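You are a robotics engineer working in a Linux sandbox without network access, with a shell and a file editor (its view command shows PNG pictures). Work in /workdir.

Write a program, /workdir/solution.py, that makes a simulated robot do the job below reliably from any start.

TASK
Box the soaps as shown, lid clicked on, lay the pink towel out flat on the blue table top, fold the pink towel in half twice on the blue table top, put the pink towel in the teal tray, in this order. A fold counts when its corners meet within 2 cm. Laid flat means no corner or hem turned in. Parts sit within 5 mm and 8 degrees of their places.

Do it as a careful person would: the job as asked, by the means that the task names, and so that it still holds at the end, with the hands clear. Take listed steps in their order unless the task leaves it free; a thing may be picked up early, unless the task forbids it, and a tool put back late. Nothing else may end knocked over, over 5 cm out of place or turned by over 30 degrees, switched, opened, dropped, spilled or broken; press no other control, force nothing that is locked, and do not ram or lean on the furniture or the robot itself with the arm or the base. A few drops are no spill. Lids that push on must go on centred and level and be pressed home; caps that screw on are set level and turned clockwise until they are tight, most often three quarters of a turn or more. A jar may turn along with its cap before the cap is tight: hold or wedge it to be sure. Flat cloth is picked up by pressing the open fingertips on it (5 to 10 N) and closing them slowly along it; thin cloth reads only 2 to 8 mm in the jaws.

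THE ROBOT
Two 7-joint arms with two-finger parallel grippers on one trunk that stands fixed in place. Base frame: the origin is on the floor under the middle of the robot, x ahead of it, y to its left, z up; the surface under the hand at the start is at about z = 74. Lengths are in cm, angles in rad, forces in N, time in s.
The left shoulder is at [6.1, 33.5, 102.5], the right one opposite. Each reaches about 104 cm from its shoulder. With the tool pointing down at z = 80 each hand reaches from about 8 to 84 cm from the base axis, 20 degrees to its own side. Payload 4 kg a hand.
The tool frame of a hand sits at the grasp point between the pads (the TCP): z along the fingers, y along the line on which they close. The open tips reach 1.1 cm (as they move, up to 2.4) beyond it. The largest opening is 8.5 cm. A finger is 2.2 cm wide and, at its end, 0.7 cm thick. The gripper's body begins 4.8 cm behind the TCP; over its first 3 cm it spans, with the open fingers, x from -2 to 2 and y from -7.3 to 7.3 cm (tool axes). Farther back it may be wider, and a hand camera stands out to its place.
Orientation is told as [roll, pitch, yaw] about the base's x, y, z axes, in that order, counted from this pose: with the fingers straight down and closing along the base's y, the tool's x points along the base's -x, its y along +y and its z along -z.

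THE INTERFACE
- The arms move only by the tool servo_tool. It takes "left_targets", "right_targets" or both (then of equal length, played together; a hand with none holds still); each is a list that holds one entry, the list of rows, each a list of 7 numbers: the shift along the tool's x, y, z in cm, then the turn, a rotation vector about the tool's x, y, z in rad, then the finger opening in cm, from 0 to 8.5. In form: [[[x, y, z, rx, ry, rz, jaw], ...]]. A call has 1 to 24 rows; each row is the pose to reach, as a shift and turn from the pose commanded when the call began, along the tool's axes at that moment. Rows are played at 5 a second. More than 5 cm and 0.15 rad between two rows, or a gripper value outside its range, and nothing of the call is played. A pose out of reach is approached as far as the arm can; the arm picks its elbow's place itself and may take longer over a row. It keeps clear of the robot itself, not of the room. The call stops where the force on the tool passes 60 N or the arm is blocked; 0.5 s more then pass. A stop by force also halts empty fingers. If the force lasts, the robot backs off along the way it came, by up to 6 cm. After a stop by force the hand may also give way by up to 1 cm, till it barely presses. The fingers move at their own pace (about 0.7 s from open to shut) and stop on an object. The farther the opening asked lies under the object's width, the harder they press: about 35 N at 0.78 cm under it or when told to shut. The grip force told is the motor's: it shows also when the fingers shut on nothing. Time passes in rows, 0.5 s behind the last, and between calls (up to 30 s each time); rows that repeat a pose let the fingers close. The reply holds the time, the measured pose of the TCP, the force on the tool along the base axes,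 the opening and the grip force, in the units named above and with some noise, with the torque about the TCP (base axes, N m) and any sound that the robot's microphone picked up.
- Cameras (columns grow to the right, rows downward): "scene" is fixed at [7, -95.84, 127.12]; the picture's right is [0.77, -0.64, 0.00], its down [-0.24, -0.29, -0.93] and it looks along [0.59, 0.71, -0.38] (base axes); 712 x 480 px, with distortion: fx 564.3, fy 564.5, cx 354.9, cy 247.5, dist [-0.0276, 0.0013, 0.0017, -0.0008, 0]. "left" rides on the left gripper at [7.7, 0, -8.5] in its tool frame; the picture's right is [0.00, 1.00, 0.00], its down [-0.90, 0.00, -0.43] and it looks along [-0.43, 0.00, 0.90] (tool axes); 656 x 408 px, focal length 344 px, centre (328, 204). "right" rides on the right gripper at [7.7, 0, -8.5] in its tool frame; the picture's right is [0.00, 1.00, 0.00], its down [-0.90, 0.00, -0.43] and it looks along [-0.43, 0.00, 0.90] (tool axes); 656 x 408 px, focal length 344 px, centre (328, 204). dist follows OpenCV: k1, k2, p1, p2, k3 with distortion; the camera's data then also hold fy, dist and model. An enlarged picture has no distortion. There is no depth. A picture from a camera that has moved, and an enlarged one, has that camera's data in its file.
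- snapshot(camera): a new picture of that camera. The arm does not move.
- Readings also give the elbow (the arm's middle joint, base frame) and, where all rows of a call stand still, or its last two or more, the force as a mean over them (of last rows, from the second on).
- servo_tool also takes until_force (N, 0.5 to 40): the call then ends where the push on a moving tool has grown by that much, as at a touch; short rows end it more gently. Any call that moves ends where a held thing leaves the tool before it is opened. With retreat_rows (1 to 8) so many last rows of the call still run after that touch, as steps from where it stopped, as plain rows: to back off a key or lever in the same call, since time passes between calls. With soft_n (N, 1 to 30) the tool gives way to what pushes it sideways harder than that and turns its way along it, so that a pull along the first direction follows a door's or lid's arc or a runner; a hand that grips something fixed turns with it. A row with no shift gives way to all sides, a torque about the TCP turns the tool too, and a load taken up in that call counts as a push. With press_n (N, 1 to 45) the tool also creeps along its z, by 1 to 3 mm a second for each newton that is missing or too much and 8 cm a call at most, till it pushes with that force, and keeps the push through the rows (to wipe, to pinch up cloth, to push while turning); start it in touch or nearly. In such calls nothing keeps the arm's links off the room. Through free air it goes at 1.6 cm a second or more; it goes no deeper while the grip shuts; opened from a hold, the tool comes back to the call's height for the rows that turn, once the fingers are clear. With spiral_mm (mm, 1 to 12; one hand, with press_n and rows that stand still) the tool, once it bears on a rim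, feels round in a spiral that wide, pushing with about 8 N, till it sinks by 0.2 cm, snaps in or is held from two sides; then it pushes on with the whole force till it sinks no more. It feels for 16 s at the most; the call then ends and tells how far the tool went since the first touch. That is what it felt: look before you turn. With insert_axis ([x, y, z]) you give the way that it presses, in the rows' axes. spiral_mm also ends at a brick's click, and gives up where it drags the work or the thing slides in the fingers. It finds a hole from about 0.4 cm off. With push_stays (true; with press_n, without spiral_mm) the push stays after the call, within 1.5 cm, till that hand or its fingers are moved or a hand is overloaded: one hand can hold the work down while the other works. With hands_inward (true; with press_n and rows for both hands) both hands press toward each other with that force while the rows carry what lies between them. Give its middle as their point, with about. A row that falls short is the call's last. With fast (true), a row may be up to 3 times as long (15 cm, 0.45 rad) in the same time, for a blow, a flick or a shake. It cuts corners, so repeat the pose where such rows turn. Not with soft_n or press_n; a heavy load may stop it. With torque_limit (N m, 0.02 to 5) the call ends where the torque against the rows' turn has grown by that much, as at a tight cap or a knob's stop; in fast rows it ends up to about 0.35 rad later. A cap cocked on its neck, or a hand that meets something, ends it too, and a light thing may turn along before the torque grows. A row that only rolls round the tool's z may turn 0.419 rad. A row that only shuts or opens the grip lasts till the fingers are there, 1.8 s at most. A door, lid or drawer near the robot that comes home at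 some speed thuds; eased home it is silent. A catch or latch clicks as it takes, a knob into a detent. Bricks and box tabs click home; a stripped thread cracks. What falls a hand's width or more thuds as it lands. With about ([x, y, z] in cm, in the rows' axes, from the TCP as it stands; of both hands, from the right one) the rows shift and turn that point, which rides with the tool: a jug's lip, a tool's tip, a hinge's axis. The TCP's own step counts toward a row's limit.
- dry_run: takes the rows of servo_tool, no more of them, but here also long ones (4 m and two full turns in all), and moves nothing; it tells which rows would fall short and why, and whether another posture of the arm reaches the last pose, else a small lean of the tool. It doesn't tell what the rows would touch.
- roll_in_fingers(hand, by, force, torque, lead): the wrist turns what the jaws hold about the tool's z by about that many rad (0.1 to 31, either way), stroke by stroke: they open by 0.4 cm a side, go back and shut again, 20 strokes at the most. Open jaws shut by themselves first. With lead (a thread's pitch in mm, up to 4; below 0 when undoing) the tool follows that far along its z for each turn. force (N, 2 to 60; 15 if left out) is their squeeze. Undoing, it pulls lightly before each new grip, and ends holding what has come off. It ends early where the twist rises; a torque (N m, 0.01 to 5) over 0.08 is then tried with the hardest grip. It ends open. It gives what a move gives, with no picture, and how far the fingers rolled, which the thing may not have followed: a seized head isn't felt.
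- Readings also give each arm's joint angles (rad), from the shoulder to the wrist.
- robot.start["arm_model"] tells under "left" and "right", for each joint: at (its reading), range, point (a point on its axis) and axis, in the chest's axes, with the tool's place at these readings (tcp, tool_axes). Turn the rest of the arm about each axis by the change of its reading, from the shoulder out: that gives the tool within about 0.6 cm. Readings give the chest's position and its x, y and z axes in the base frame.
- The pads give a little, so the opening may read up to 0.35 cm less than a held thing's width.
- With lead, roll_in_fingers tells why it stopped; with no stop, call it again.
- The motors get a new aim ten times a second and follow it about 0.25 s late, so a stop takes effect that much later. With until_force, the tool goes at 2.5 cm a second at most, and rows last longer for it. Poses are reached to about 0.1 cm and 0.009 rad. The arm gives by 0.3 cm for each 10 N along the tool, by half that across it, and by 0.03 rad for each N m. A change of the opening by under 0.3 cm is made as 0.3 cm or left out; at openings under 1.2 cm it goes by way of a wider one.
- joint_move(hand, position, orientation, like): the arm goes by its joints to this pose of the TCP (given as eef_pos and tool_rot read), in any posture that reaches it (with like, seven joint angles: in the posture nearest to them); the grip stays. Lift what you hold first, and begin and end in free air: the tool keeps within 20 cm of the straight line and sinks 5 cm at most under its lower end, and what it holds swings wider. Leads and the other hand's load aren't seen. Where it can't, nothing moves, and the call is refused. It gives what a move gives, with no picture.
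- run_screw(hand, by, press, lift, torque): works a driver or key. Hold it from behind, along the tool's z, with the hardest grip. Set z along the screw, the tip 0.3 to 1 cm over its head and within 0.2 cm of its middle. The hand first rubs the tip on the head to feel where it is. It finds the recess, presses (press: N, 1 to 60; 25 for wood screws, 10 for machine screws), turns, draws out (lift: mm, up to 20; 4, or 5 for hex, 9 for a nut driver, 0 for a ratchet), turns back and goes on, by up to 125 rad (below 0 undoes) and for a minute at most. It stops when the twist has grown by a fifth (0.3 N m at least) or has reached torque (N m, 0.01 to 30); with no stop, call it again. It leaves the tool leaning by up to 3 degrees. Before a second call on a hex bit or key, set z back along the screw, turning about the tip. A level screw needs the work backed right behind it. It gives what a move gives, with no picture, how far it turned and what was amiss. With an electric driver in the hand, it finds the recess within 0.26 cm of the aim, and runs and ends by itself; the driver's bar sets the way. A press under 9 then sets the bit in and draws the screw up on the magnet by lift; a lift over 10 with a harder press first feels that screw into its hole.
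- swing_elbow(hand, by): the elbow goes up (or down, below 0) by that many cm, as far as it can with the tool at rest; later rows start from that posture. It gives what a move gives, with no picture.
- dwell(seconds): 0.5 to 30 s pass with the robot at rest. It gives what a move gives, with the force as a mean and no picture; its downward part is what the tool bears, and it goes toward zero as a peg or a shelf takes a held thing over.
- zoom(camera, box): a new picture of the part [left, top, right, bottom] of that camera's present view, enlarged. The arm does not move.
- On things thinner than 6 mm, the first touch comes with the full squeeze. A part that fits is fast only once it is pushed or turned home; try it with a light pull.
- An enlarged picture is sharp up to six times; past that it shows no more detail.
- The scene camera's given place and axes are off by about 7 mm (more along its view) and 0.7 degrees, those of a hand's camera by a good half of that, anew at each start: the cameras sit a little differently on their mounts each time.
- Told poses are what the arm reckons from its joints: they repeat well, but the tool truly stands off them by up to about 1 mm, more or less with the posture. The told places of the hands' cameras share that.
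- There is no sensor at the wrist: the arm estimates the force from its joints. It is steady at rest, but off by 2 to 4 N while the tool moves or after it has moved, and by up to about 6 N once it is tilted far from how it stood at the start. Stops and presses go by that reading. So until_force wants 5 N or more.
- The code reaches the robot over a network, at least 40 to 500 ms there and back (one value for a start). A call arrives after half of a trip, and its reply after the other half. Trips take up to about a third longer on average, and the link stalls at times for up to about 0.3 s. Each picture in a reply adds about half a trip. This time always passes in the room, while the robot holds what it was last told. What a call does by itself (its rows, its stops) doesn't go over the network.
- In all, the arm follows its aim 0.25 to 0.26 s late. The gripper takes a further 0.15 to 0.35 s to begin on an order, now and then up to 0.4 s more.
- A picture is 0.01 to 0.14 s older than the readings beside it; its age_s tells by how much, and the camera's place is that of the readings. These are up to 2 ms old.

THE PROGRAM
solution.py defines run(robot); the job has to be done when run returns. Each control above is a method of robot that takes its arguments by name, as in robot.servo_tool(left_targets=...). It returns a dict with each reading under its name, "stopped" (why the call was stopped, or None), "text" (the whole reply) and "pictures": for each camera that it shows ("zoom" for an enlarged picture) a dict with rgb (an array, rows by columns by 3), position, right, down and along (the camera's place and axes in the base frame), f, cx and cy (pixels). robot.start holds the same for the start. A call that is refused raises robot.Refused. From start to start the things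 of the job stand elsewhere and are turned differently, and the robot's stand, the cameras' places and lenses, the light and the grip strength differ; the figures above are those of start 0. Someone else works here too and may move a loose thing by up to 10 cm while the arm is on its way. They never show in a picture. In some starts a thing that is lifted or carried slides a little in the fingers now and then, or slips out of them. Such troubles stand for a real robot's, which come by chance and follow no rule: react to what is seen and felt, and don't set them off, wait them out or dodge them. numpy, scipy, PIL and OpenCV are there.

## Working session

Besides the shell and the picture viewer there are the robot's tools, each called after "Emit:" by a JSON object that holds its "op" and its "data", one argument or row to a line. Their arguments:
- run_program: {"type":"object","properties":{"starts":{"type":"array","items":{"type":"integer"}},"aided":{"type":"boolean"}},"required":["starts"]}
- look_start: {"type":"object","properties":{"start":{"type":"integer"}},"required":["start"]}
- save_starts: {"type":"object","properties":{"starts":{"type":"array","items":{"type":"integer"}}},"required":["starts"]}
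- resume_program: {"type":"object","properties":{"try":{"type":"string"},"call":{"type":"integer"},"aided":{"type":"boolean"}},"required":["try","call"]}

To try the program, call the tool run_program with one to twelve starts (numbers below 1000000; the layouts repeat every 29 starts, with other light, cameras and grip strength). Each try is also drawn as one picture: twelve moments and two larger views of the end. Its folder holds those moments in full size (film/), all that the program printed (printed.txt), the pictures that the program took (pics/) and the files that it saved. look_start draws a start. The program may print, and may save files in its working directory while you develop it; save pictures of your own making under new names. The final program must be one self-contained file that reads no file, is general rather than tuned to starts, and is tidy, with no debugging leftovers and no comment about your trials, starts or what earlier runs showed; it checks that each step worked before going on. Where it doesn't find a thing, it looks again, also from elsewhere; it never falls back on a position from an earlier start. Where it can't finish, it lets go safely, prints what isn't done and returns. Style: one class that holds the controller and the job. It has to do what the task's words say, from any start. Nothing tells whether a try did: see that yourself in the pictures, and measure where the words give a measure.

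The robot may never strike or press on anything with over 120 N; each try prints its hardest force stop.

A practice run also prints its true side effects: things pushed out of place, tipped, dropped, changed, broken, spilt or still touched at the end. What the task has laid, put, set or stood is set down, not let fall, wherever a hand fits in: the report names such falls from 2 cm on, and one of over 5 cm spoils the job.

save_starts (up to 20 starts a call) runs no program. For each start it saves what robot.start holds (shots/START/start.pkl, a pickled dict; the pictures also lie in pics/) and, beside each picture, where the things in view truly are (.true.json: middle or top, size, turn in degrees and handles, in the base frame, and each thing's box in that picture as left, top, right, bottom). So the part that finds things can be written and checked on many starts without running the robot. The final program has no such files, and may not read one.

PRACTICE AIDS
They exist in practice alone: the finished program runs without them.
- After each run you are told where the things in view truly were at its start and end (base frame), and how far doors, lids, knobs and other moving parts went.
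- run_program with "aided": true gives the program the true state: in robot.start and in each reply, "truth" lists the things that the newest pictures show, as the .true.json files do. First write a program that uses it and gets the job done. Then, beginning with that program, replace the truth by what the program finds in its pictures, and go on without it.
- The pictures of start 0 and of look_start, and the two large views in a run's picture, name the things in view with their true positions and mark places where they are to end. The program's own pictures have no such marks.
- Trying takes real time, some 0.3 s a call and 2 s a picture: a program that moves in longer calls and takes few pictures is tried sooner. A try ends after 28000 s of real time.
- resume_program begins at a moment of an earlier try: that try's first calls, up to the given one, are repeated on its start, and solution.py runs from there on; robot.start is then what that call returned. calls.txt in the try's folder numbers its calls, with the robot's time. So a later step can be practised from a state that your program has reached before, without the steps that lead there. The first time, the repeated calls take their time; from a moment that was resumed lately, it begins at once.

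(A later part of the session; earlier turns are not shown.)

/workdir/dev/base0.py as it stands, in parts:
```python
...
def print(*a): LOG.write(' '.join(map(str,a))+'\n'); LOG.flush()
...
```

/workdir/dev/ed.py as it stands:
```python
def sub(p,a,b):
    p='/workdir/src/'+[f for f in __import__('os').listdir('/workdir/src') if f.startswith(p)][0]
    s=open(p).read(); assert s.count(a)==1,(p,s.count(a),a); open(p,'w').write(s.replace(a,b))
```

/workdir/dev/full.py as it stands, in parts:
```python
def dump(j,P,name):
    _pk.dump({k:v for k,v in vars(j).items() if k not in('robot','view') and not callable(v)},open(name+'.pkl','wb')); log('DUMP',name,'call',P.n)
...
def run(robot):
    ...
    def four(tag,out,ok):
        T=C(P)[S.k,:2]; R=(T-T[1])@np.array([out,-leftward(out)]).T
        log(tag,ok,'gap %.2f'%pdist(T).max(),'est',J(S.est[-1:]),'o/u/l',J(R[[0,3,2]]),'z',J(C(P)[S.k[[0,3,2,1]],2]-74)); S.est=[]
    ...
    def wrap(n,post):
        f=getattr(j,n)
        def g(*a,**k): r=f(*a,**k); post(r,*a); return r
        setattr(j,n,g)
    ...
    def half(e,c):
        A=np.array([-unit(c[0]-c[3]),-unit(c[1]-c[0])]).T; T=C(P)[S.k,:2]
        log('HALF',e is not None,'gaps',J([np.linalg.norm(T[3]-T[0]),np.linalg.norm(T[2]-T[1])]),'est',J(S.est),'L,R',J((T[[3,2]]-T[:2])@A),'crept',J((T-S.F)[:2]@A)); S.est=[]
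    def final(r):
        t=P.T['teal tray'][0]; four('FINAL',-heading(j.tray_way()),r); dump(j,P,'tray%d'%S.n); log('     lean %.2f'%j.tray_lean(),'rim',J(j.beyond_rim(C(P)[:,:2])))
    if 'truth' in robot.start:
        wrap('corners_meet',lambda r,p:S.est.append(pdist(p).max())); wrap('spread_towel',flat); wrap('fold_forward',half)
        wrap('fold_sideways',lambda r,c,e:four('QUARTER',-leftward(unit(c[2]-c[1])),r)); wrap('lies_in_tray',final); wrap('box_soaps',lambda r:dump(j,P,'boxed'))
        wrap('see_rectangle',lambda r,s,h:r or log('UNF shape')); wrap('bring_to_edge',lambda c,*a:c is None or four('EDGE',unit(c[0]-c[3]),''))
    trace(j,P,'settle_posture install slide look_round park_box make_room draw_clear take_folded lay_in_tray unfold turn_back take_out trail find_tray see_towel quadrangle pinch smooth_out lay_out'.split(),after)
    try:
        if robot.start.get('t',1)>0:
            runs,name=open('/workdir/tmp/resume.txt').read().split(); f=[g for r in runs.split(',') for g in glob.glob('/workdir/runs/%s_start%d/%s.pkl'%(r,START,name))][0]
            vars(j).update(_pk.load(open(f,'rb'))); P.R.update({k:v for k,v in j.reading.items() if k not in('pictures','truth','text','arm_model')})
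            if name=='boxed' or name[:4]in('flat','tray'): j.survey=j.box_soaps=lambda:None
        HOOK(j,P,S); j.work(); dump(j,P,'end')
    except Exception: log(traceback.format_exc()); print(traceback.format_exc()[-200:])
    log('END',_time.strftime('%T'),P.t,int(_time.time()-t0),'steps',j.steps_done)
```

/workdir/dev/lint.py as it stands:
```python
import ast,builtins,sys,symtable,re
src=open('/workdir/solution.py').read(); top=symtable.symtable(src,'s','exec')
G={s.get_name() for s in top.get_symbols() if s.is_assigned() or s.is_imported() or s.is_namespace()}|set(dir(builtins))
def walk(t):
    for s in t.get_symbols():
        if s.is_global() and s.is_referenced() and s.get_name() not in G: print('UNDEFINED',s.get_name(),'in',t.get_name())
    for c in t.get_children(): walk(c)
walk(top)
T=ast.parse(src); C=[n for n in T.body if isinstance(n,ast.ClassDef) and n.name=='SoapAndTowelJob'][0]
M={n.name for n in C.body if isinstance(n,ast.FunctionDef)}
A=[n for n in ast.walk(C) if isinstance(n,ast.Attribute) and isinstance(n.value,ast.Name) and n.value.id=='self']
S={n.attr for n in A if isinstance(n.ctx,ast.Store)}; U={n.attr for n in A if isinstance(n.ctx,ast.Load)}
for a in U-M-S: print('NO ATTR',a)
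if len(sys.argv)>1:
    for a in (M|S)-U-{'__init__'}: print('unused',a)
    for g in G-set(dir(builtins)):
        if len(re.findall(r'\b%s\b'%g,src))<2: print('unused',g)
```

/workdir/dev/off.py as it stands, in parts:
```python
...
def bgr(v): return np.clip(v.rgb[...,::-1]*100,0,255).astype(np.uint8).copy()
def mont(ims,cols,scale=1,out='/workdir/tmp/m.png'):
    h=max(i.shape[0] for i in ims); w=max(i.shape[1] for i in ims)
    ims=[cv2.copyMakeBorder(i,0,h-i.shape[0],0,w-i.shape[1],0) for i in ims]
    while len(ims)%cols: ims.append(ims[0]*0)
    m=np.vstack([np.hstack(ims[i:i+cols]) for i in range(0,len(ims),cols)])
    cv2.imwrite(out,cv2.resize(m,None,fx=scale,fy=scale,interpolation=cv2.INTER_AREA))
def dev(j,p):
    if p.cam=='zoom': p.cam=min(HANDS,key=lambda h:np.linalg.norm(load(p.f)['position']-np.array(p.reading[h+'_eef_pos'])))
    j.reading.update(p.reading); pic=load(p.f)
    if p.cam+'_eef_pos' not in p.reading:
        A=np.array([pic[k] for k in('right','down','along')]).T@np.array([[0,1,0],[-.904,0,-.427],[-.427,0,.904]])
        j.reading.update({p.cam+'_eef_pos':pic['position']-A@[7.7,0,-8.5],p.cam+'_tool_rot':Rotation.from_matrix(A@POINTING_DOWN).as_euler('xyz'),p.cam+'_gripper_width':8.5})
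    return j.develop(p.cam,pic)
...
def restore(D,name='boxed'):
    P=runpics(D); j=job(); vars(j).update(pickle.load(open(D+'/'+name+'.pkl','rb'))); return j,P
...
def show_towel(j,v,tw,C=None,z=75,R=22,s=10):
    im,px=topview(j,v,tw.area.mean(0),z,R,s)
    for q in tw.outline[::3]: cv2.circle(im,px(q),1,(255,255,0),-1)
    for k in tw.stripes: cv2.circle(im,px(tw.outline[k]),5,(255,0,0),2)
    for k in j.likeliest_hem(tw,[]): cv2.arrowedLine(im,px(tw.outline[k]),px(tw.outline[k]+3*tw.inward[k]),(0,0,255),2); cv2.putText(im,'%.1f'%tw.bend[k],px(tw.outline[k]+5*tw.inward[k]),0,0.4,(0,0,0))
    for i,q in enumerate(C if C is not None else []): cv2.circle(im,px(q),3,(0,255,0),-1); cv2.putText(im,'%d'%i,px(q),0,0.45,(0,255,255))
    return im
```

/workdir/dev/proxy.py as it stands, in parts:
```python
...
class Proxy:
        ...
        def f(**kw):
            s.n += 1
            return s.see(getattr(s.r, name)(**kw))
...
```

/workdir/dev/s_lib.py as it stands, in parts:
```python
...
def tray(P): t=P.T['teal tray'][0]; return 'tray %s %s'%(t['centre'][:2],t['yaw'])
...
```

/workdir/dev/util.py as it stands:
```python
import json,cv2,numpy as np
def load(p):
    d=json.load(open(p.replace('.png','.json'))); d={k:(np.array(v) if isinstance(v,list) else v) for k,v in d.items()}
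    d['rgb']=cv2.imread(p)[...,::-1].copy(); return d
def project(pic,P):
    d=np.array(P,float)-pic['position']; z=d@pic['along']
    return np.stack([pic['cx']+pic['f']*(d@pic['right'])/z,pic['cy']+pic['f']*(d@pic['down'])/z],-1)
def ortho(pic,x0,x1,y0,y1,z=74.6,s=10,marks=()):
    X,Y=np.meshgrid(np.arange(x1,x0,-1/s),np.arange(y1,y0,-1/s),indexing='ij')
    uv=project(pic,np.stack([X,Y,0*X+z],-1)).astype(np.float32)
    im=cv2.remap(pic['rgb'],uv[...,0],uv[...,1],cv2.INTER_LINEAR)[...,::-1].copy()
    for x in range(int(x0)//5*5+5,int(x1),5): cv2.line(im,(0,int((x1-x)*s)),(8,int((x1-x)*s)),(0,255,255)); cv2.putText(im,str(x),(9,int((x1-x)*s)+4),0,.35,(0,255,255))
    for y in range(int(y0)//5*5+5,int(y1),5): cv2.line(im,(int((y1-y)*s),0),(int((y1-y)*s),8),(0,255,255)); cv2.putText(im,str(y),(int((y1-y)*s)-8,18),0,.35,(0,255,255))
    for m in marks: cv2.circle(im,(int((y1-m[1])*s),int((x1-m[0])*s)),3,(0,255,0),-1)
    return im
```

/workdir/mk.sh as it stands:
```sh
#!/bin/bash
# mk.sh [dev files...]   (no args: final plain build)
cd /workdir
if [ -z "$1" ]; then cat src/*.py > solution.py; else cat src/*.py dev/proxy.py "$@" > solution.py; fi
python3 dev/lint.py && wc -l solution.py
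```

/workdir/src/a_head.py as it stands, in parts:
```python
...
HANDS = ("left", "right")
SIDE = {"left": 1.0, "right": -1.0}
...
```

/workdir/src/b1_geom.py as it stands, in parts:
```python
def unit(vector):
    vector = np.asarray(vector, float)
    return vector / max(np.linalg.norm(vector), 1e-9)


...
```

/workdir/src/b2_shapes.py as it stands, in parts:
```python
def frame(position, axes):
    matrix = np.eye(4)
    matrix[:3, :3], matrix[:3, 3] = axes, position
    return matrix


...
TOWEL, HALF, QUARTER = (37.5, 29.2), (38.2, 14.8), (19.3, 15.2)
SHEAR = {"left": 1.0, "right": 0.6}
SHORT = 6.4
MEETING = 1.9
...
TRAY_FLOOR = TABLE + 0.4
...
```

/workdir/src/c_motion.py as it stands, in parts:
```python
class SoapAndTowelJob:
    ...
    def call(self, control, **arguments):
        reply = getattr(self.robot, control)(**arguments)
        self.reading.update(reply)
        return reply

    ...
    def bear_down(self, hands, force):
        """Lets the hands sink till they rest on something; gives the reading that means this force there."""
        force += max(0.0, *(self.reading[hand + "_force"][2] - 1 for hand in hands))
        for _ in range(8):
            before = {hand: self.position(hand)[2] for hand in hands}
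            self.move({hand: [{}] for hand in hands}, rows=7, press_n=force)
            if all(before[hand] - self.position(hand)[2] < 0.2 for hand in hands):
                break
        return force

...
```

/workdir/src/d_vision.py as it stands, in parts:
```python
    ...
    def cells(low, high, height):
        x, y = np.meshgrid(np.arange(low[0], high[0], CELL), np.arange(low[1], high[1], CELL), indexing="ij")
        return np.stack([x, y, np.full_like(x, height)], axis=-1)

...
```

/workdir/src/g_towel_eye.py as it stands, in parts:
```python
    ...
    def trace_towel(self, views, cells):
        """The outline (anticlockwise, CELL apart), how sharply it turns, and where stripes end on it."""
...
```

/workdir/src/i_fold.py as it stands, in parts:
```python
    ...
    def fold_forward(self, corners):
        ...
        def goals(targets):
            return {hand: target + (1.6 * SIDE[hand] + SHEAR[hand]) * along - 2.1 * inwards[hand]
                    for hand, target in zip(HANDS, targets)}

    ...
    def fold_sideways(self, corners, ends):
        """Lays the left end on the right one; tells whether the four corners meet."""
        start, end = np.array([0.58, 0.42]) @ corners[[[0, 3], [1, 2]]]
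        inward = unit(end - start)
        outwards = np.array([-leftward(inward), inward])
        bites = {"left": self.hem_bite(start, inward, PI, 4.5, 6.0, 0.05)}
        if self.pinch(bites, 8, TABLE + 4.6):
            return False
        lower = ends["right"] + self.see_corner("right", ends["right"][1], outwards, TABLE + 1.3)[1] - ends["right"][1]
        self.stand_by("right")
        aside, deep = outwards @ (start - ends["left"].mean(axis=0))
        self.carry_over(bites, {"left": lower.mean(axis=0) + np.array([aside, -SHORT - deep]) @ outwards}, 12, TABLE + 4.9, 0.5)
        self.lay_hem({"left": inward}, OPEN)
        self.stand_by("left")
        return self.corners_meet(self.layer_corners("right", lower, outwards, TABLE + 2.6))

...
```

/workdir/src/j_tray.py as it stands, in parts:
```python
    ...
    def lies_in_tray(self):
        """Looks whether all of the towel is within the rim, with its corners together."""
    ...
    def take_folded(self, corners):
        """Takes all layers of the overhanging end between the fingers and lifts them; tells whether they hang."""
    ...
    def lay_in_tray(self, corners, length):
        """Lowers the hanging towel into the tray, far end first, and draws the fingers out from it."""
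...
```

```bash
cd /workdir; cat dev/off.py; cat dev/proxy.py | head -80; ls runs/049_start11 | head -30; ls runs/049_start11/pics | wc -l; df -h /workdir | tail -1
```

```text
import sys,glob,time,pickle,types,os,json; sys.path.insert(0,'/workdir/dev')
import os as _o; _o.path.exists("/workdir/tmp/m.png") and _o.remove("/workdir/tmp/m.png")
from util import load
_F=[f for f in sorted(glob.glob('/workdir/src/*.py'))]
exec(''.join(open(f).read() for f in _F))
def job():
    return SoapAndTowelJob(types.SimpleNamespace(start={'chest position':[0,0,102.48]}))
def runpics(D):
    S=pickle.load(open(D+'/shots.pkl','rb')); F=sorted(glob.glob(D+'/pics/*.png')); out=[]
    k=0
    for s in S:
        for c in sorted(s['cams']):
            f=F[k]; k+=1
            assert c in f,(c,f)
            out.append(Record(f=f,cam=c,truth=s['truth'],reading=s['reading'],n=s['n']))
    return out
COL={'pink':(180,100,255),'blue':(160,80,30),'teal':(200,200,0),'green':(0,200,0),'yellow':(0,220,255),'white':(255,255,255)}
def labels(v):
    im=np.zeros(v.rgb.shape,np.uint8)
    for c,m in v.masks.items(): im[m]=COL[c]
    im[v.hidden]=im[v.hidden]//2+np.array([0,0,80],np.uint8); return im
def bgr(v): return np.clip(v.rgb[...,::-1]*100,0,255).astype(np.uint8).copy()
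def mont(ims,cols,scale=1,out='/workdir/tmp/m.png'):
    h=max(i.shape[0] for i in ims); w=max(i.shape[1] for i in ims)
    ims=[cv2.copyMakeBorder(i,0,h-i.shape[0],0,w-i.shape[1],0) for i in ims]
    while len(ims)%cols: ims.append(ims[0]*0)
    m=np.vstack([np.hstack(ims[i:i+cols]) for i in range(0,len(ims),cols)])
    cv2.imwrite(out,cv2.resize(m,None,fx=scale,fy=scale,interpolation=cv2.INTER_AREA))
def dev(j,p):
    if p.cam=='zoom': p.cam=min(HANDS,key=lambda h:np.linalg.norm(load(p.f)['position']-np.array(p.reading[h+'_eef_pos'])))
    j.reading.update(p.reading); pic=load(p.f)
    if p.cam+'_eef_pos' not in p.reading:
        A=np.array([pic[k] for k in('right','down','along')]).T@np.array([[0,1,0],[-.904,0,-.427],[-.427,0,.904]])
        j.reading.update({p.cam+'_eef_pos':pic['position']-A@[7.7,0,-8.5],p.cam+'_tool_rot':Rotation.from_matrix(A@POINTING_DOWN).as_euler('xyz'),p.cam+'_gripper_width':8.5})
    return j.develop(p.cam,pic)
NAME={'soap dish':'dish','soap dish lid':'lid','drain grid':'grid','green soap':'soap','teal tray':'tray'}
def truths(P):
    T={}
    for p in P:
        for t in p.truth or []:
            if t['name'] in NAME: T[(NAME[t['name']],tuple(t['centre']))]=t
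    return [Record(kind=k,frame=lying(c,math.radians(t['yaw'])),true=np.array([c[0],c[1],math.radians(t['yaw'])])) for (k,c),t in T.items()]
def err(t): return np.round([*(t.frame[:2,3]-t.true[:2]),math.degrees(nearest(yaw_of(t.frame)-t.true[2],0,PI))],2).tolist()
def draw(j,v,things,im=None,s=1):
    im=bgr(v) if im is None else im
    im=cv2.resize(im,None,fx=s,fy=s,interpolation=cv2.INTER_CUBIC)
    for t in things:
        for pc in KINDS[t.kind].pieces:
            h=cv2.convexHull(((j.project(v,carry(t.frame,pc))+.5)*s-.5).astype(np.float32))
            cv2.polylines(im,[np.clip(h*16,-1e5,1e5).astype(np.int32)],True,(0,0,255),1,cv2.LINE_AA,4)
    c,_=cv2.findContours(cv2.resize(v.hidden,None,fx=s,fy=s),0,1); cv2.drawContours(im,c,-1,(0,255,0),1)
    return im
def restore(D,name='boxed'):
    P=runpics(D); j=job(); vars(j).update(pickle.load(open(D+'/'+name+'.pkl','rb'))); return j,P
def topview(j,v,c,z,R=22,s=10):
    x,y=np.meshgrid(np.arange(R,-R,-1/s),np.arange(R,-R,-1/s),indexing='ij')
    im=np.clip(j.sample(v.rgb,j.project(v,np.stack([x+c[0],y+c[1],x*0+z],-1)))[...,::-1]*110,0,255).astype(np.uint8).copy()
    return im,lambda q:(int(round((R-(q[1]-c[1]))*s)),int(round((R-(q[0]-c[0]))*s)))
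def show_towel(j,v,tw,C=None,z=75,R=22,s=10):
    im,px=topview(j,v,tw.area.mean(0),z,R,s)
    for q in tw.outline[::3]: cv2.circle(im,px(q),1,(255,255,0),-1)
    for k in tw.stripes: cv2.circle(im,px(tw.outline[k]),5,(255,0,0),2)
    for k in j.likeliest_hem(tw,[]): cv2.arrowedLine(im,px(tw.outline[k]),px(tw.outline[k]+3*tw.inward[k]),(0,0,255),2); cv2.putText(im,'%.1f'%tw.bend[k],px(tw.outline[k]+5*tw.inward[k]),0,0.4,(0,0,0))
    for i,q in enumerate(C if C is not None else []): cv2.circle(im,px(q),3,(0,255,0),-1); cv2.putText(im,'%d'%i,px(q),0,0.45,(0,255,255))
    return im


# ---- dev proxy
import os as _os, pickle as _pk, time as _time
_LOG = open('log.txt', 'w')
def log(*a):
    _LOG.write(' '.join(str(np.round(x, 2).tolist()) if isinstance(x, np.ndarray) else '%.2f' % x if isinstance(x, float) else str(x) for x in a) + '\n'); _LOG.flush()
class Proxy:
    def __init__(s, robot):
        s.r = robot; s.start = robot.start; s.Refused = robot.Refused; s.T = {}; s.shots = []; s.n = 0; s.R = {}; s.t = 0; s.see(robot.start)
    def see(s, r):
        seen = {}; s.R.update({k: v for k, v in r.items() if k not in ('pictures', 'truth', 'text', 'arm_model')})
        for t in r.get('truth', []): seen.setdefault(t['name'], []).append(t)
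        s.T.update(seen); s.t = r.get('t', s.t)
        if r.get('pictures'):
            s.shots.append(dict(n=s.n, truth=r.get('truth'), cams=list(r['pictures']), reading=dict(s.R)))
            _pk.dump(s.shots, open('shots.pkl', 'wb'))
        x = {k[:44]: str(v)[:150] for k, v in r.items() if not any(w in k for w in ('eef_pos', 'tool_rot', '_force', '_torque', 'width', 'joint angles', 'elbow', 'chest', 'truth', 'pictures', 'text', 'mean force', 'arm_model', 'so far', 'allow a turn', 'taken', 'times; it has')) and k != 't' and v is not None and 'as much as was asked' not in str(v)}
        if x: log('   ! #%d' % s.n, x['stopped'][11:70] if 'stopped' in x else x)
        return r
    def __getattr__(s, name):
        def f(**kw):
            s.n += 1
            return s.see(getattr(s.r, name)(**kw))
        return f
def _fmt(a):
    if isinstance(a, Record) and hasattr(a, 'frame'):
        f = a.frame; return '%s(%.2f,%.2f,%.2f y%.1f t%.0f m%.2f v%.2f)' % (a.kind, *f[:3, 3], math.degrees(yaw_of(f)), math.degrees(math.acos(min(1, f[2, 2]))), getattr(a, 'match', 0), getattr(a, 'visible', 0))
    if isinstance(a, Record) and hasattr(a, 'outline'): return 'towel'
    if isinstance(a, Record): return 'view' if hasattr(a, 'masks') else '{' + ' '.join('%s=%s' % (k, _fmt(v)) for k, v in vars(a).items()) + '}'
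    if isinstance(a, np.ndarray): return '' if a.shape == (4, 4) else str(np.round(a, 1).tolist()) if a.size < 13 else 'arr'
    if isinstance(a, (list, tuple)): return '[' + ','.join(_fmt(x) for x in a[:6]) + ']'
    if isinstance(a, dict): return '{' + ' '.join('%s:%s' % (k, _fmt(v)) for k, v in a.items()) + '}'
    return '%.2f' % a if isinstance(a, float) else '' if callable(a) else str(a)
def trace(j, P, names, after=None):
    depth = [0]
    def wrap(n):
        f = getattr(j, n)
        def g(*a, **k):
            depth[0] += 1
            try: r = f(*a, **k)
            finally: depth[0] -= 1
            log('%s#%d %.0fs %s %s -> %s' % (' ' * depth[0], P.n, P.t, n, '' if n in ('lead','lay_out','pinch') else ' '.join(map(_fmt, a)), _fmt(r)), after(n) or '' if after else '')
            return r
        setattr(j, n, g)
    for n in names:
        if hasattr(j, n): wrap(n)
def true_parts(P):
    return ' '.join('%s(%s,%s,%s y%.0f t%s)' % (n.split()[-1], *t['centre'][:2], t['foot_top_z'][0], t['yaw'], t['tilt']) for n in ('soap dish', 'drain grid', 'green soap', 'soap dish lid') for t in P.T.get(n, []))
def true_towel(P):
    t = P.T.get('pink towel')
    if not t: return ''
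    t = t[0]; return 'TRUE %s top %s open %s' % (str(t['own_corners']).replace(' ', ''), t['top_z'], t['lies_open'])
boxed.pkl
calls.txt
end.pkl
film
film.png
flat1.pkl
flat2.pkl
flat3.pkl
flat4.pkl
log.txt
pics
printed.txt
shots.pkl
solution.py
tray2.pkl
tray3.pkl
tray4.pkl
280
/dev/vda        252G  4.0G   78G   5% /
```

```bash
cd /workdir; cat > tmp/a.py <<'E'
exec(open('/workdir/dev/off.py').read())
ims=[]
for s,name,n in((11,'tray3',615),(8,'tray6',1119),(13,'tray6',1138),(14,'tray7',1324)):
    j,P=restore('/workdir/runs/049_start%d'%s,name)
    p=[p for p in P if p.n==n][0]; v=dev(j,p); m=j.tray.frame[:2,3]
    tw=j.trace_towel([v],j.cells(m-25,m+25,TRAY_FLOOR+1.5))
    C=np.array([t for t in p.truth if t['name']=='pink towel'][0]['own_corners'])
    ims.append(bgr(v)); ims.append(show_towel(j,v,tw,C,TRAY_FLOOR+1.5,R=17,s=12))
mont(ims,4,0.7)
E
python3 tmp/a.py
```

```text
Traceback (most recent call last):
  File "/workdir/tmp/a.py", line 4, in <module>
    j,P=restore('/workdir/runs/049_start%d'%s,name)
        ~~~~~~~^^^^^^^^^^^^^^^^^^^^^^^^^^^^^^^^^^^^
  File "<string>", line 54, in restore
  File "<string>", line 14, in runpics
AssertionError: ('left', '/workdir/runs/049_start8/pics/1009_right.png')
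```

View /workdir/tmp/m.png

```text
The path /workdir/tmp/m.png does not exist. Please provide a valid path.
```

```bash
cd /workdir; sed -i "s|F=sorted(glob.glob(D+'/pics/\*.png'))|F=sorted(glob.glob(D+'/pics/*.png'),key=lambda f:(int(f.split('/')[-1].split('_')[0]),f))|" dev/off.py; python3 tmp/a.py
```

```text
(no output)
```

View /workdir/tmp/m.png

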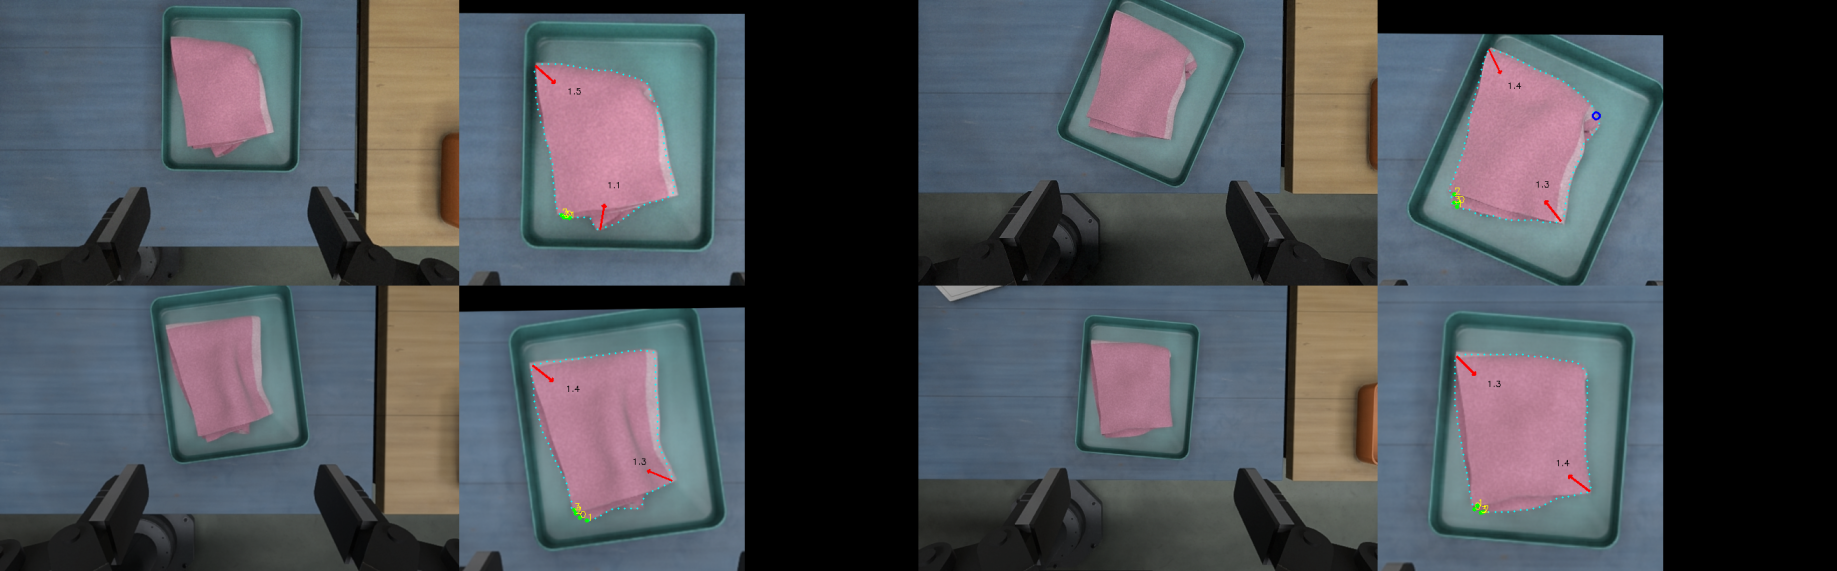

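```bash
cd /workdir; cat dev/tcdata.py dev/tc.py dev/zm.py dev/ed.py; cat src/d_vision.py | head -120
```

```text
exec(open('/workdir/dev/off.py').read())
# collect the hand zooms with truth
out=[]
for D in [d for r in sys.argv[1:] for d in sorted(glob.glob('/workdir/runs/%s*'%r))]:
    j,P=restore(D); j.leaflet=None
    for p in P:
        if p.cam!='zoom': continue
        pic=load(p.f)
        if min(np.linalg.norm(pic['position']-np.array(p.reading[h+'_eef_pos'])) for h in HANDS)>14: continue
        t=[t for t in p.truth or [] if t['name']=='pink towel']
        if not t: continue
        v=dev(j,p); out.append((D[-11:]+'#%d'%p.n,v,dict(j.mount),np.array(t[0]['own_corners']),p.reading[v.hand+'_eef_pos'],j.tray.frame))
pickle.dump(out,open('/workdir/tmp/tc.pkl','wb')); print(len(out))
exec(open('/workdir/dev/off.py').read())
D=pickle.load(open('/workdir/tmp/tc.pkl','rb')); j=job(); E={2:[],4:[]}
for name,v,mount,C,pos,tray in D:
    j.mount=mount; side=np.sign((j.camera(v)[:2,3]-pos[:2])[1]); c0=np.array(pos[:2])+[7,-2*side]
    near=C[np.linalg.norm(C[:,:2]-c0,axis=1)<6]
    if len(near)<2: continue
    n=4 if len(near)>2 else 2; top=near[near[:,2].argmax()]
    axes=np.array([[-1.,0],[0,side]]); base=74.4 if pos[1]<-22 and side>0 else 74
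    if base>74: y=nearest(yaw_of(tray)+PI/2,0,PI); axes=np.array([-heading(y),leftward(heading(y))])
    s,t=j.trace_corner(v,c0,axes,base+0.65*n)
    S=near[(near[:,:2]@axes.sum(0)).argmax(),:2]; e=np.r_[(t-top[:2])@axes.T,(s-S)@axes.T]; gap=np.linalg.norm(near[:,None,:2]-near[:,:2],axis=2).max()
    if abs(e).max()>.55: print(name,n,e.round(1),'z',round(top[2]-base,1),'est %.1f gap %.1f'%(np.linalg.norm(s-t),gap))
    E[n].append(e)
for n in E: print(n,np.median(E[n],0).round(2),np.median(abs(E[n]-np.median(E[n],0)),0).round(2)*1.5)
exec(open('/workdir/dev/off.py').read())
# zm.py rundir first last : the zooms of a run
w=int(os.environ.get('W',300)); F=sorted(f for D in glob.glob('/workdir/runs/%s'%sys.argv[1]) for f in glob.glob(D+'/pics/*zoom*.png'))[int(sys.argv[2]):int(sys.argv[3]) or None]
ims=[cv2.resize(cv2.imread(f),(w,w*2//3),interpolation=cv2.INTER_AREA) for f in F]
for f,im in zip(F,ims): cv2.putText(im,os.path.basename(f)[:3],(3,14),0,0.45,(255,255,255))
mont(ims,int(os.environ.get('C',4)),1)
def sub(p,a,b):
    p='/workdir/src/'+[f for f in __import__('os').listdir('/workdir/src') if f.startswith(p)][0]
    s=open(p).read(); assert s.count(a)==1,(p,s.count(a),a); open(p,'w').write(s.replace(a,b))

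    # ------------------------------------------------------------------ pictures

    def look(self, hand):
        return self.develop(hand, self.call("snapshot", camera=hand)["pictures"][hand])

    def develop(self, hand, picture):
        """A view: the picture, balanced on the table's colour, with a mask for each colour."""
        rgb = picture["rgb"].astype(np.float32) + 3
        smooth = cv2.GaussianBlur(rgb, (0, 0), 0.9)
        tint = np.log(smooth / smooth[..., 1:2])
        blueness = tint[..., 2] - tint[..., 0]
        table = (blueness > 0.15) & (tint[..., 2] > -0.4 * tint[..., 0] - 0.02) & (tint[..., 0] < -0.04)
        table &= smooth[..., 1] > 45
        axes = np.array([picture[way] for way in ("right", "down", "along")]).T
        if hand not in self.cast:
            self.cast[hand] = np.median(tint[table], axis=0) - TABLE_TINT
            self.stalk[hand] = (picture["position"] - self.position(hand)) @ axes
        tint -= self.cast[hand]
        hue = (np.degrees(np.arctan2(tint[..., 2], tint[..., 0])) + 30) % 360 - 30
        strength = np.hypot(tint[..., 0], tint[..., 2])
        masks = {colour: (hue > low) & (hue <= high) & (strength > 0.12) & (smooth.max(axis=2) > 21)
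                 for colour, (low, high) in HUES.items()}
        level = np.median(smooth[..., 1][masks["blue"]]) if masks["blue"].sum() > 3000 else 100.0
        share, light = (cv2.blur(masks["blue"] * value, (91, 91)) for value in (np.float32(1), smooth[..., 1]))
        shaded = 1.15 * (light + 0.02 * level) / (share + 0.02)
        masks["white"] = (strength <= 0.12) & (smooth[..., 1] > np.minimum(1.05 * level, shaded))
        view = Record(hand=hand, rgb=rgb * np.exp(-self.cast[hand]).astype(np.float32) / level, masks=masks,
                      told=frame(self.position(hand) + axes @ self.stalk[hand], axes),
                      focal=picture["f"], centre=np.array([picture["cx"], picture["cy"]]),
                      hidden=np.zeros(rgb.shape[:2], np.uint8))
        for piece in fingers(self.width(hand)):
            self.hide(view, carry(self.tool(hand), piece), 0.3)
        view.bare = view.hidden.copy()
        if self.leaflet is not None:
            self.hide(view, carry(self.leaflet, LEAFLET_HULL), 0.5)
        return view

    def hide(self, view, points, margin):
        """Marks the hull of these points as a part of the view that tells nothing."""
        points = (points[:, None] + margin * np.vstack([np.eye(3), -np.eye(3)])).reshape(-1, 3)
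        pixels = np.clip(self.project(view, points), -9000, 9000).astype(np.int32)
        cv2.fillConvexPoly(view.hidden, cv2.convexHull(pixels), 1)

    def camera(self, view):
        return view.told @ nudge(self.mount[view.hand])

    def project(self, view, points):
        camera = self.camera(view)
        seen = (np.asarray(points, float) - camera[:3, 3]) @ camera[:3, :3]
        return view.centre + view.focal * seen[..., :2] / np.maximum(seen[..., 2:], 0.5)

    def unproject(self, view, pixels, height):
        camera = self.camera(view)
        slopes = (np.asarray(pixels, float) - view.centre) / view.focal
        rays = np.concatenate([slopes, np.ones_like(slopes[..., :1])], axis=-1) @ camera[:3, :3].T
        return camera[:3, 3] + rays * (height - camera[2, 3]) / rays[..., 2:]

    @staticmethod
    def sample(image, pixels, outside=0.0):
        pixels = pixels.astype(np.float32)
        return cv2.remap(image.astype(np.float32), pixels[..., 0], pixels[..., 1], cv2.INTER_LINEAR,
                         borderValue=outside)

    @staticmethod
    def cells(low, high, height):
        x, y = np.meshgrid(np.arange(low[0], high[0], CELL), np.arange(low[1], high[1], CELL), indexing="ij")
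        return np.stack([x, y, np.full_like(x, height)], axis=-1)

    def vote(self, views, colours, cells):
        """For each cell: 1 where the views show one of these colours, -1 where another, 0 where none sees it."""
        total, count = 0.0, 0.0
        for view in views:
            pixels = self.project(view, cells)
            seen = self.sample(view.hidden, pixels, 1.0) < 0.5
            mask = sum((view.masks[colour] for colour in colours), np.zeros(view.hidden.shape, bool))
            total = total + seen * (2 * self.sample(mask, pixels) - 1)
            count = count + seen
        return total / np.maximum(count, 1)

    # ------------------------------------------------------------------ rigid things

    def outline(self, view, thing, reach):
        """Points on the thing's expected outline, and where the picture has that edge near them."""
        model = KINDS[thing.kind]
        hulls = []
        for piece in model.pieces:
            pixels = self.project(view, carry(thing.frame, piece)).astype(np.float32)
            order = cv2.convexHull(pixels, returnPoints=False)[:, 0]
            hulls.append((piece[order], pixels[order]))
        points, normals = [np.zeros((0, 3))], [np.zeros((0, 2))]
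        for corners, pixels in hulls:
            for k in range(len(corners)):
                side = pixels[k] - pixels[k - 1]
                count = min(int(np.linalg.norm(side) / 4), 60)
                shares = (np.arange(count)[:, None] + 0.5) / max(count, 1)
                points.append(corners[k - 1] + shares * (corners[k] - corners[k - 1]))
                normals.append(np.tile(-leftward(unit(side)), (count, 1)))
        points, normals = np.concatenate(points), np.concatenate(normals)
        pixels = self.project(view, carry(thing.frame, points))
        outer = [all(cv2.pointPolygonTest(hull, tuple(map(float, pixel)), False) < 0 for _, hull in hulls)
                 for pixel in pixels + 1.5 * normals]
        points, normals, pixels = points[outer], normals[outer], pixels[outer]
        if not len(points):
            return Record(points=points, normals=normals, pixels=pixels, visible=0, total=1)
        steps = np.arange(-reach - 3, reach + 3.1, 0.5)
        probes = pixels[:, None] + steps[None, :, None] * normals[:, None]
        inside = self.sample(view.masks[model.colour] | view.masks[SHADED.get(model.colour, model.colour)], probes) > 0.5
        hidden = self.sample(view.hidden, probes, 1.0) > 0.2
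        leaves = inside[:, :-5] & ~(inside | hidden)[:, 1:-4] & ~(inside | hidden)[:, 5:]
        leaves[:, :5] = False
        last = leaves.shape[1] - 1 - np.argmax(leaves[:, ::-1], axis=1)
        colours, each = self.sample(view.rgb, probes), np.arange(len(probes))
        inner, outer = (colours[each[:, None], np.clip(last[:, None] + span, 0, len(steps) - 1)].mean(axis=1)
                        for span in (np.arange(-6, -2), np.arange(3, 7)))
        # Shadows change the background's brightness, so that part of the contrast counts less.
        shade = ((inner - outer) * outer).sum(axis=1) / np.maximum((outer ** 2).sum(axis=1), 1e-6)
        contrast = inner - outer * (1 + 0.8 * shade[:, None])
        drop = np.maximum(-np.diff((colours * contrast[:, None]).sum(axis=2), axis=1), 0) ** 2
        drop *= abs(np.arange(drop.shape[1]) - last[:, None]) <= 4
```

```bash
cd /workdir; cat > tmp/a.py <<'E'
exec(open('/workdir/dev/off.py').read())
j,P=restore('/workdir/runs/049_start11','tray3')
for p in P:
    if 600<p.n<616: print(p.n,p.cam,p.f[-16:],p.reading['right_eef_pos'],[t for t in p.truth if t['name']=='pink towel'])
E
python3 tmp/a.py; sed -n 600,616p runs/049_start11/calls.txt | cut -c1-100; grep -n "tray" runs/049_start8/log.txt | grep -v "^.*DUMP" | cut -c1-100 | head -5; cat runs/049_start8/printed.txt | head -20
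```

```text
608 right cs/669_right.png [63.59, -43.09, 95.13] [{'name': 'pink towel', 'centre': [64.1, -44.9, 86.3], 'corners': [[69.1, -37.3, 80.9], [66.4, -36.5, 79.8], [55.3, -45.6, 91.7], [63.8, -53.8, 93.6]], 'top_z': 96.3, 'own_corners': [[63.4, -40.0, 95.9], [63.5, -40.5, 96.3], [64.4, -39.7, 96.0], [63.0, -39.7, 95.4]], 'lies_open': 0.1}]
615 right cs/676_right.png [49.63, -46.03, 103.98] [{'name': 'pink towel', 'centre': [60.1, -44.2, 76.4], 'corners': [[66.8, -49.8, 76.9], [69.4, -36.7, 76.1], [51.6, -39.8, 75.0], [54.2, -53.3, 75.6]], 'top_z': 79.1, 'own_corners': [[51.6, -40.0, 75.6], [51.5, -40.4, 76.5], [51.9, -39.5, 76.6], [51.6, -39.8, 75.0]], 'lies_open': 0.22}]
600 1473.1 s servo_tool
601 1475.6 s servo_tool
602 1479.5 s servo_tool
603 1482.7 s servo_tool
604 1486.4 s servo_tool
605 1490.3 s servo_tool
606 1496.0 s servo_tool
607 1497.9 s servo_tool
608 1498.3 s snapshot
609 1501.7 s servo_tool
610 1506.2 s servo_tool
611 1508.1 s servo_tool
612 1513.7 s servo_tool
613 1516.2 s servo_tool
614 1520.1 s servo_tool
615 1520.5 s snapshot
616 1522.5 s servo_tool
12:#98 165s quadrangle towel -> {corners=[[61.5, 8.2], [55.8, -8.9], [67.4, -18.1], [73.5, 4.5]] gap
17:#121 194s quadrangle towel -> {corners=[[61.5, 8.2], [56.0, -9.0], [67.5, -18.0], [73.6, 4.5]] ga
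23:#151 259s quadrangle towel -> {corners=[[42.8, 23.5], [42.7, -14.5], [70.3, -14.3], [72.2, 23.3]]
28:#163 285s quadrangle towel -> {corners=[[42.6, 23.2], [42.6, -14.5], [71.9, -13.6], [72.7, 24.5]]
35: #188 331s quadrangle towel -> {corners=[[42.4, 23.9], [42.6, -14.1], [56.9, -14.7], [57.1, 24.3]
Stopped: the towel's corners do not stay together
Not done: fold the towel in half twice; put the towel in the tray
```

```bash
cd /workdir; cat > tmp/a.py <<'E'
import pickle,numpy as np
for s in (8,11,13,14):
    S=pickle.load(open('/workdir/runs/049_start%d/shots.pkl'%s,'rb')); last=None
    for p in S:
        for t in p['truth'] or []:
            if t['name']=='teal tray':
                c=np.r_[t['centre'][:2],t['yaw']]
                if last is None or abs(c-last).max()>0.3: print(s,p['n'],c); last=c
E
python3 tmp/a.py; grep -n "take_out\|lay_in_tray\|trail\|draw_clear" runs/049_start8/log.txt | cut -c1-60
```

```text
8 4 [  58.3  -42.7 -115. ]
8 374 [  56.6  -45.7 -114. ]
11 4 [ 60.9 -46.4 -91. ]
13 4 [ 63.3 -38.4 -83. ]
13 888 [ 62.8 -38.4 -82. ]
14 0 [ 58.6 -43.1 -95. ]
14 1067 [ 58. -43. -95.]
14 1322 [ 57.6 -42.9 -94. ]
79:#372 760s lay_in_tray [[36.4, 4.6], [37.5, -10.6], [55.4,
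94: #405 832s trail right -> None l [46.0,38.0,99.0,3.1] w8.
95:#405 832s take_out towel -> None 
174:#720 1523s lay_in_tray [[36.1, 4.7], [36.9, -10.7], [53.
189: #751 1587s trail right -> None l [46.0,37.9,99.0,3.1] w
190:#751 1587s take_out towel -> None 
207:#820 1742s draw_clear towel [39.1, 14.9] -> None 
212:#834 1768s draw_clear towel [39.1, 13.7] -> None 
217:#848 1795s draw_clear towel [39.1, -0.4] -> None 
288:#1117 2379s lay_in_tray [[36.1, 4.6], [37.1, -10.5], [54
303: #1145 2436s trail right -> None l [46.0,38.0,99.0,3.1] 
304:#1145 2436s take_out towel -> None 
316:#1184 2518s draw_clear towel [39.1, 15.3] -> None 
321:#1198 2545s draw_clear towel [39.1, -10.3] -> None 
332:#1238 2631s draw_clear towel [39.1, 18.1] -> None 
337:#1252 2657s draw_clear towel [39.1, 1.9] -> None 
348:#1294 2751s draw_clear towel [39.4, 4.5] -> None 
403:#1498 3192s draw_clear towel [39.1, 21.8] -> None 
```

```bash
cd /workdir; cp -r src bak/src_0430; cat > tmp/e.py <<'E'
exec(open('/workdir/dev/ed.py').read())
sub('b2','SHEAR = {"left": 1.0, "right": 0.6}\n','LANDING = {"left": (2.4, 1.8), "right": (-1.1, 1.5)}\nATTEMPTS = 8\n')
sub('i_','''            return {hand: target + (1.6 * SIDE[hand] + SHEAR[hand]) * along - 2.1 * inwards[hand]
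                    for hand, target in zip(HANDS, targets)}''','''            return {hand: target + LANDING[hand][0] * along - LANDING[hand][1] * inwards[hand] for hand, target in zip(HANDS, targets)}''')
sub('i_','np.array([aside, -SHORT - deep])','np.array([aside + 0.4, -SHORT - deep])')
sub('k_','range(8)','range(ATTEMPTS)')
s=open('/workdir/dev/full.py').read()
s=s.replace("wrap('bring_to_edge',lambda c,*a:c is None or four('EDGE',unit(c[0]-c[3]),''))","wrap('bring_to_edge',edge)")
s=s.replace("    def final(r):","    def edge(c,_,l):\n        if c is not None: four('EDGE',unit(c[0]-c[3]),''); j.E=(c,l,S.k); dump(j,P,'edge%d'%S.n)\n    def final(r):")
s=s.replace("            if name=='boxed' or name[:4]in('flat','tray'): j.survey=j.box_soaps=lambda:None\n","""            j.survey=j.box_soaps=lambda:None
            if name[:4]=='edge':
                c,l,S.k=j.E; j.finish_towel=lambda:(j.take_folded(c),j.lay_in_tray(c,l),j.lies_in_tray())
""")
open('/workdir/dev/full.py','w').write(s)
E
python3 tmp/e.py
cat > dev/h_one.py <<'E'
ATTEMPTS=1
def scene(j,point,R=17):
    s=j.robot.start['pictures']['scene']; d=np.array(point)-s['position']; z=d@s['along']; x,y=s['cx']+s['f']*d@s['right']/z,s['cy']+s['f']*d@s['down']/z; r=R*s['f']/z
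    j.call('zoom',camera='scene',box=[int(v) for v in (max(x-1.5*r,0),max(y-r,0),min(x+1.5*r,711),min(y+r,479))])
def HOOK(j,P,S):
    "scene zooms while laying in the tray"
    j.unfold=lambda:None; j.corners_meet0=j.corners_meet; j.corners_meet=lambda p:j.corners_meet0(p) or True
    f=j.lay_in_tray
    def g(*a):
        lead=j.lead
        def l(*a,**k):
            r=lead(*a,**k); scene(j,[*j.tray.frame[:2,3],83]); return r
        j.lead=l; f(*a); j.lead=lead; scene(j,[*j.tray.frame[:2,3],83])
    j.lay_in_tray=g
E
./mk.sh dev/full.py dev/h_one.py
```

```text
1795 solution.py
```

Emit:
{"op": "run_program", "data": {
  "starts": [0,1,2,3],
  "aided": true
}}

```text
start 0: the program ran to its end; ended at 283 s after 133 calls; force stops 0; side effects: none; picture: runs/050_start0/film.png
truly, at the start (base frame, cm): soap dish middle [67.8, 25.9, 75.1], turned -103.0 degrees; drain grid middle [50.3, 19.4, 75.4], turned -13.0 degrees; green soap middle [47.5, 38.4, 75.2], turned 36.0 degrees; green soap middle [67.4, 51.5, 75.2], turned 69.0 degrees; soap dish lid middle [88.0, 28.2, 75.4], turned -82.0 degrees; pink towel middle [65.4, 0.3, 76.0], its own corners [[75.4, 0.8, 74.3], [66.3, -9.4, 74.3], [63.8, -14.6, 76.1], [66.5, 12.7, 75.1]], 32% lying open; blue table top top [74.2, 2.0, 74.0], turned -90.0 degrees; towel tray top [58.8, -32.3, 74.4], turned -78.0 degrees
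truly, at the end (base frame, cm): soap dish middle [69.3, 25.6, 75.1], turned -103.0 degrees; drain grid middle [69.3, 25.6, 75.8], turned 77.0 degrees; green soap middle [70.0, 28.6, 76.1], turned 77.0 degrees; green soap middle [68.5, 22.4, 76.1], turned 77.0 degrees; soap dish lid middle [88.0, 28.2, 75.4], turned -82.0 degrees; pink towel middle [65.4, 0.3, 76.0], its own corners [[75.4, 0.8, 74.3], [66.3, -9.4, 74.3], [63.8, -14.6, 76.1], [66.5, 12.7, 75.1]], 32% lying open; blue table top top [74.2, 2.0, 74.0], turned -90.0 degrees; towel tray top [58.8, -32.3, 74.4], turned -78.0 degrees; teal tray middle [58.8, -32.3, 75.7], turned -78.0 degrees
Stopped: the lid cannot be got at
Not done: box the soaps; lay the towel out flat; fold the towel in half twice; put the towel in the tray

start 1: the program ran to its end; ended at 644 s after 337 calls; force stops 0; side effects: none; picture: runs/050_start1/film.png
truly, at the start (base frame, cm): soap dish middle [56.1, 25.8, 75.1], turned -96.0 degrees; drain grid middle [42.1, 26.0, 75.4], turned -92.0 degrees; green soap middle [53.3, 43.9, 75.2], turned 16.0 degrees; green soap middle [38.7, 14.7, 75.2], turned -88.0 degrees; soap dish lid middle [82.7, 34.6, 75.4], turned -15.0 degrees; pink towel middle [54.7, -5.5, 76.1], its own corners [[64.4, -7.6, 74.3], [53.4, -15.1, 74.3], [51.0, -19.2, 76.3], [58.3, 4.1, 75.9]], 31% lying open; blue table top top [69.2, -3.0, 74.0], turned -90.0 degrees; towel tray top [56.4, -33.2, 74.4], turned -73.0 degrees; teal tray middle [56.4, -33.2, 75.7], turned -73.0 degrees; leaflet middle [80.6, 6.2, 87.3], turned -96.0 degrees
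truly, at the end (base frame, cm): soap dish middle [51.2, 35.7, 75.1], turned 0.0 degrees; soap dish lid middle [51.2, 35.7, 76.6], turned 0.0 degrees; pink towel middle [55.7, -30.9, 76.2], its own corners [[45.8, -29.1, 76.9], [45.6, -29.6, 76.4], [45.3, -29.7, 75.1], [45.6, -28.1, 77.2]], 24% lying open; blue table top top [69.2, -3.0, 74.0], turned -90.0 degrees; towel tray top [56.4, -33.2, 74.4], turned -73.0 degrees; teal tray middle [56.4, -33.2, 75.7], turned -73.0 degrees

start 2: the program ran to its end; ended at 526 s after 241 calls; force stops 0; side effects: none; picture: runs/050_start2/film.png
truly, at the start (base frame, cm): soap dish middle [45.6, 23.1, 75.1], turned 164.0 degrees; drain grid middle [48.5, 53.4, 75.4], turned 160.0 degrees; green soap middle [42.5, 37.0, 75.2], turned 148.0 degrees; green soap middle [72.8, 21.1, 75.2], turned -159.0 degrees; soap dish lid middle [64.9, 33.4, 75.4], turned 123.0 degrees; pink towel middle [56.8, 1.5, 76.0], its own corners [[64.8, 7.8, 75.7], [63.7, -6.0, 74.3], [64.3, -11.9, 74.3], [49.7, 12.5, 75.6]], 33% lying open; blue table top top [64.2, 2.0, 74.0], turned -90.0 degrees; towel tray top [51.9, -36.7, 74.4], turned -105.0 degrees; leaflet middle [81.7, -10.1, 87.3], turned -83.0 degrees; teal tray middle [51.9, -36.7, 75.7], turned -105.0 degrees
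truly, at the end (base frame, cm): soap dish middle [46.4, 35.8, 75.1], turned 180.0 degrees; soap dish lid middle [46.4, 35.8, 76.6], turned 180.0 degrees; pink towel middle [52.3, -35.5, 76.2], its own corners [[45.7, -28.2, 76.3], [44.5, -29.3, 74.7], [44.5, -28.9, 75.3], [43.9, -29.5, 75.4]], 23% lying open; towel tray top [51.9, -36.7, 74.4], turned -105.0 degrees; teal tray middle [51.9, -36.7, 75.7], turned -105.0 degrees
Stopped: the towel's corners do not stay together
Not done: put the towel in the tray

start 3: the program ran to its end; ended at 640 s after 324 calls; force stops 0; side effects: none; picture: runs/050_start3/film.png
truly, at the start (base frame, cm): soap dish middle [58.4, 34.0, 75.1], turned -172.0 degrees; drain grid middle [43.0, 15.1, 75.4], turned -10.0 degrees; green soap middle [39.2, 32.8, 75.2], turned 73.0 degrees; green soap middle [57.3, 7.3, 75.2], turned 68.0 degrees; soap dish lid middle [62.9, 20.8, 75.4], turned -5.0 degrees; pink towel middle [50.4, -8.6, 76.0], its own corners [[60.0, -7.3, 74.4], [51.7, -18.3, 74.3], [49.3, -22.9, 76.1], [50.3, 3.7, 74.5]], 29% lying open; blue table top top [69.2, -8.0, 74.0], turned -90.0 degrees; towel tray top [58.1, -39.5, 74.4], turned -99.0 degrees; teal tray middle [58.1, -39.5, 75.7], turned -99.0 degrees
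truly, at the end (base frame, cm): soap dish middle [51.0, 35.8, 75.1], turned 180.0 degrees; soap dish lid middle [51.0, 35.8, 76.6], turned 0.0 degrees; pink towel middle [58.1, -38.3, 76.1], its own corners [[48.8, -32.1, 75.7], [49.3, -33.0, 75.3], [49.3, -33.1, 74.7], [49.6, -31.9, 76.3]], 24% lying open; blue table top top [69.2, -8.0, 74.0], turned -90.0 degrees; towel tray top [57.7, -39.4, 74.4], turned -98.0 degrees; teal tray middle [57.7, -39.4, 75.7], turned -98.0 degrees
Stopped: the towel's corners do not stay together
Not done: put the towel in the tray
```

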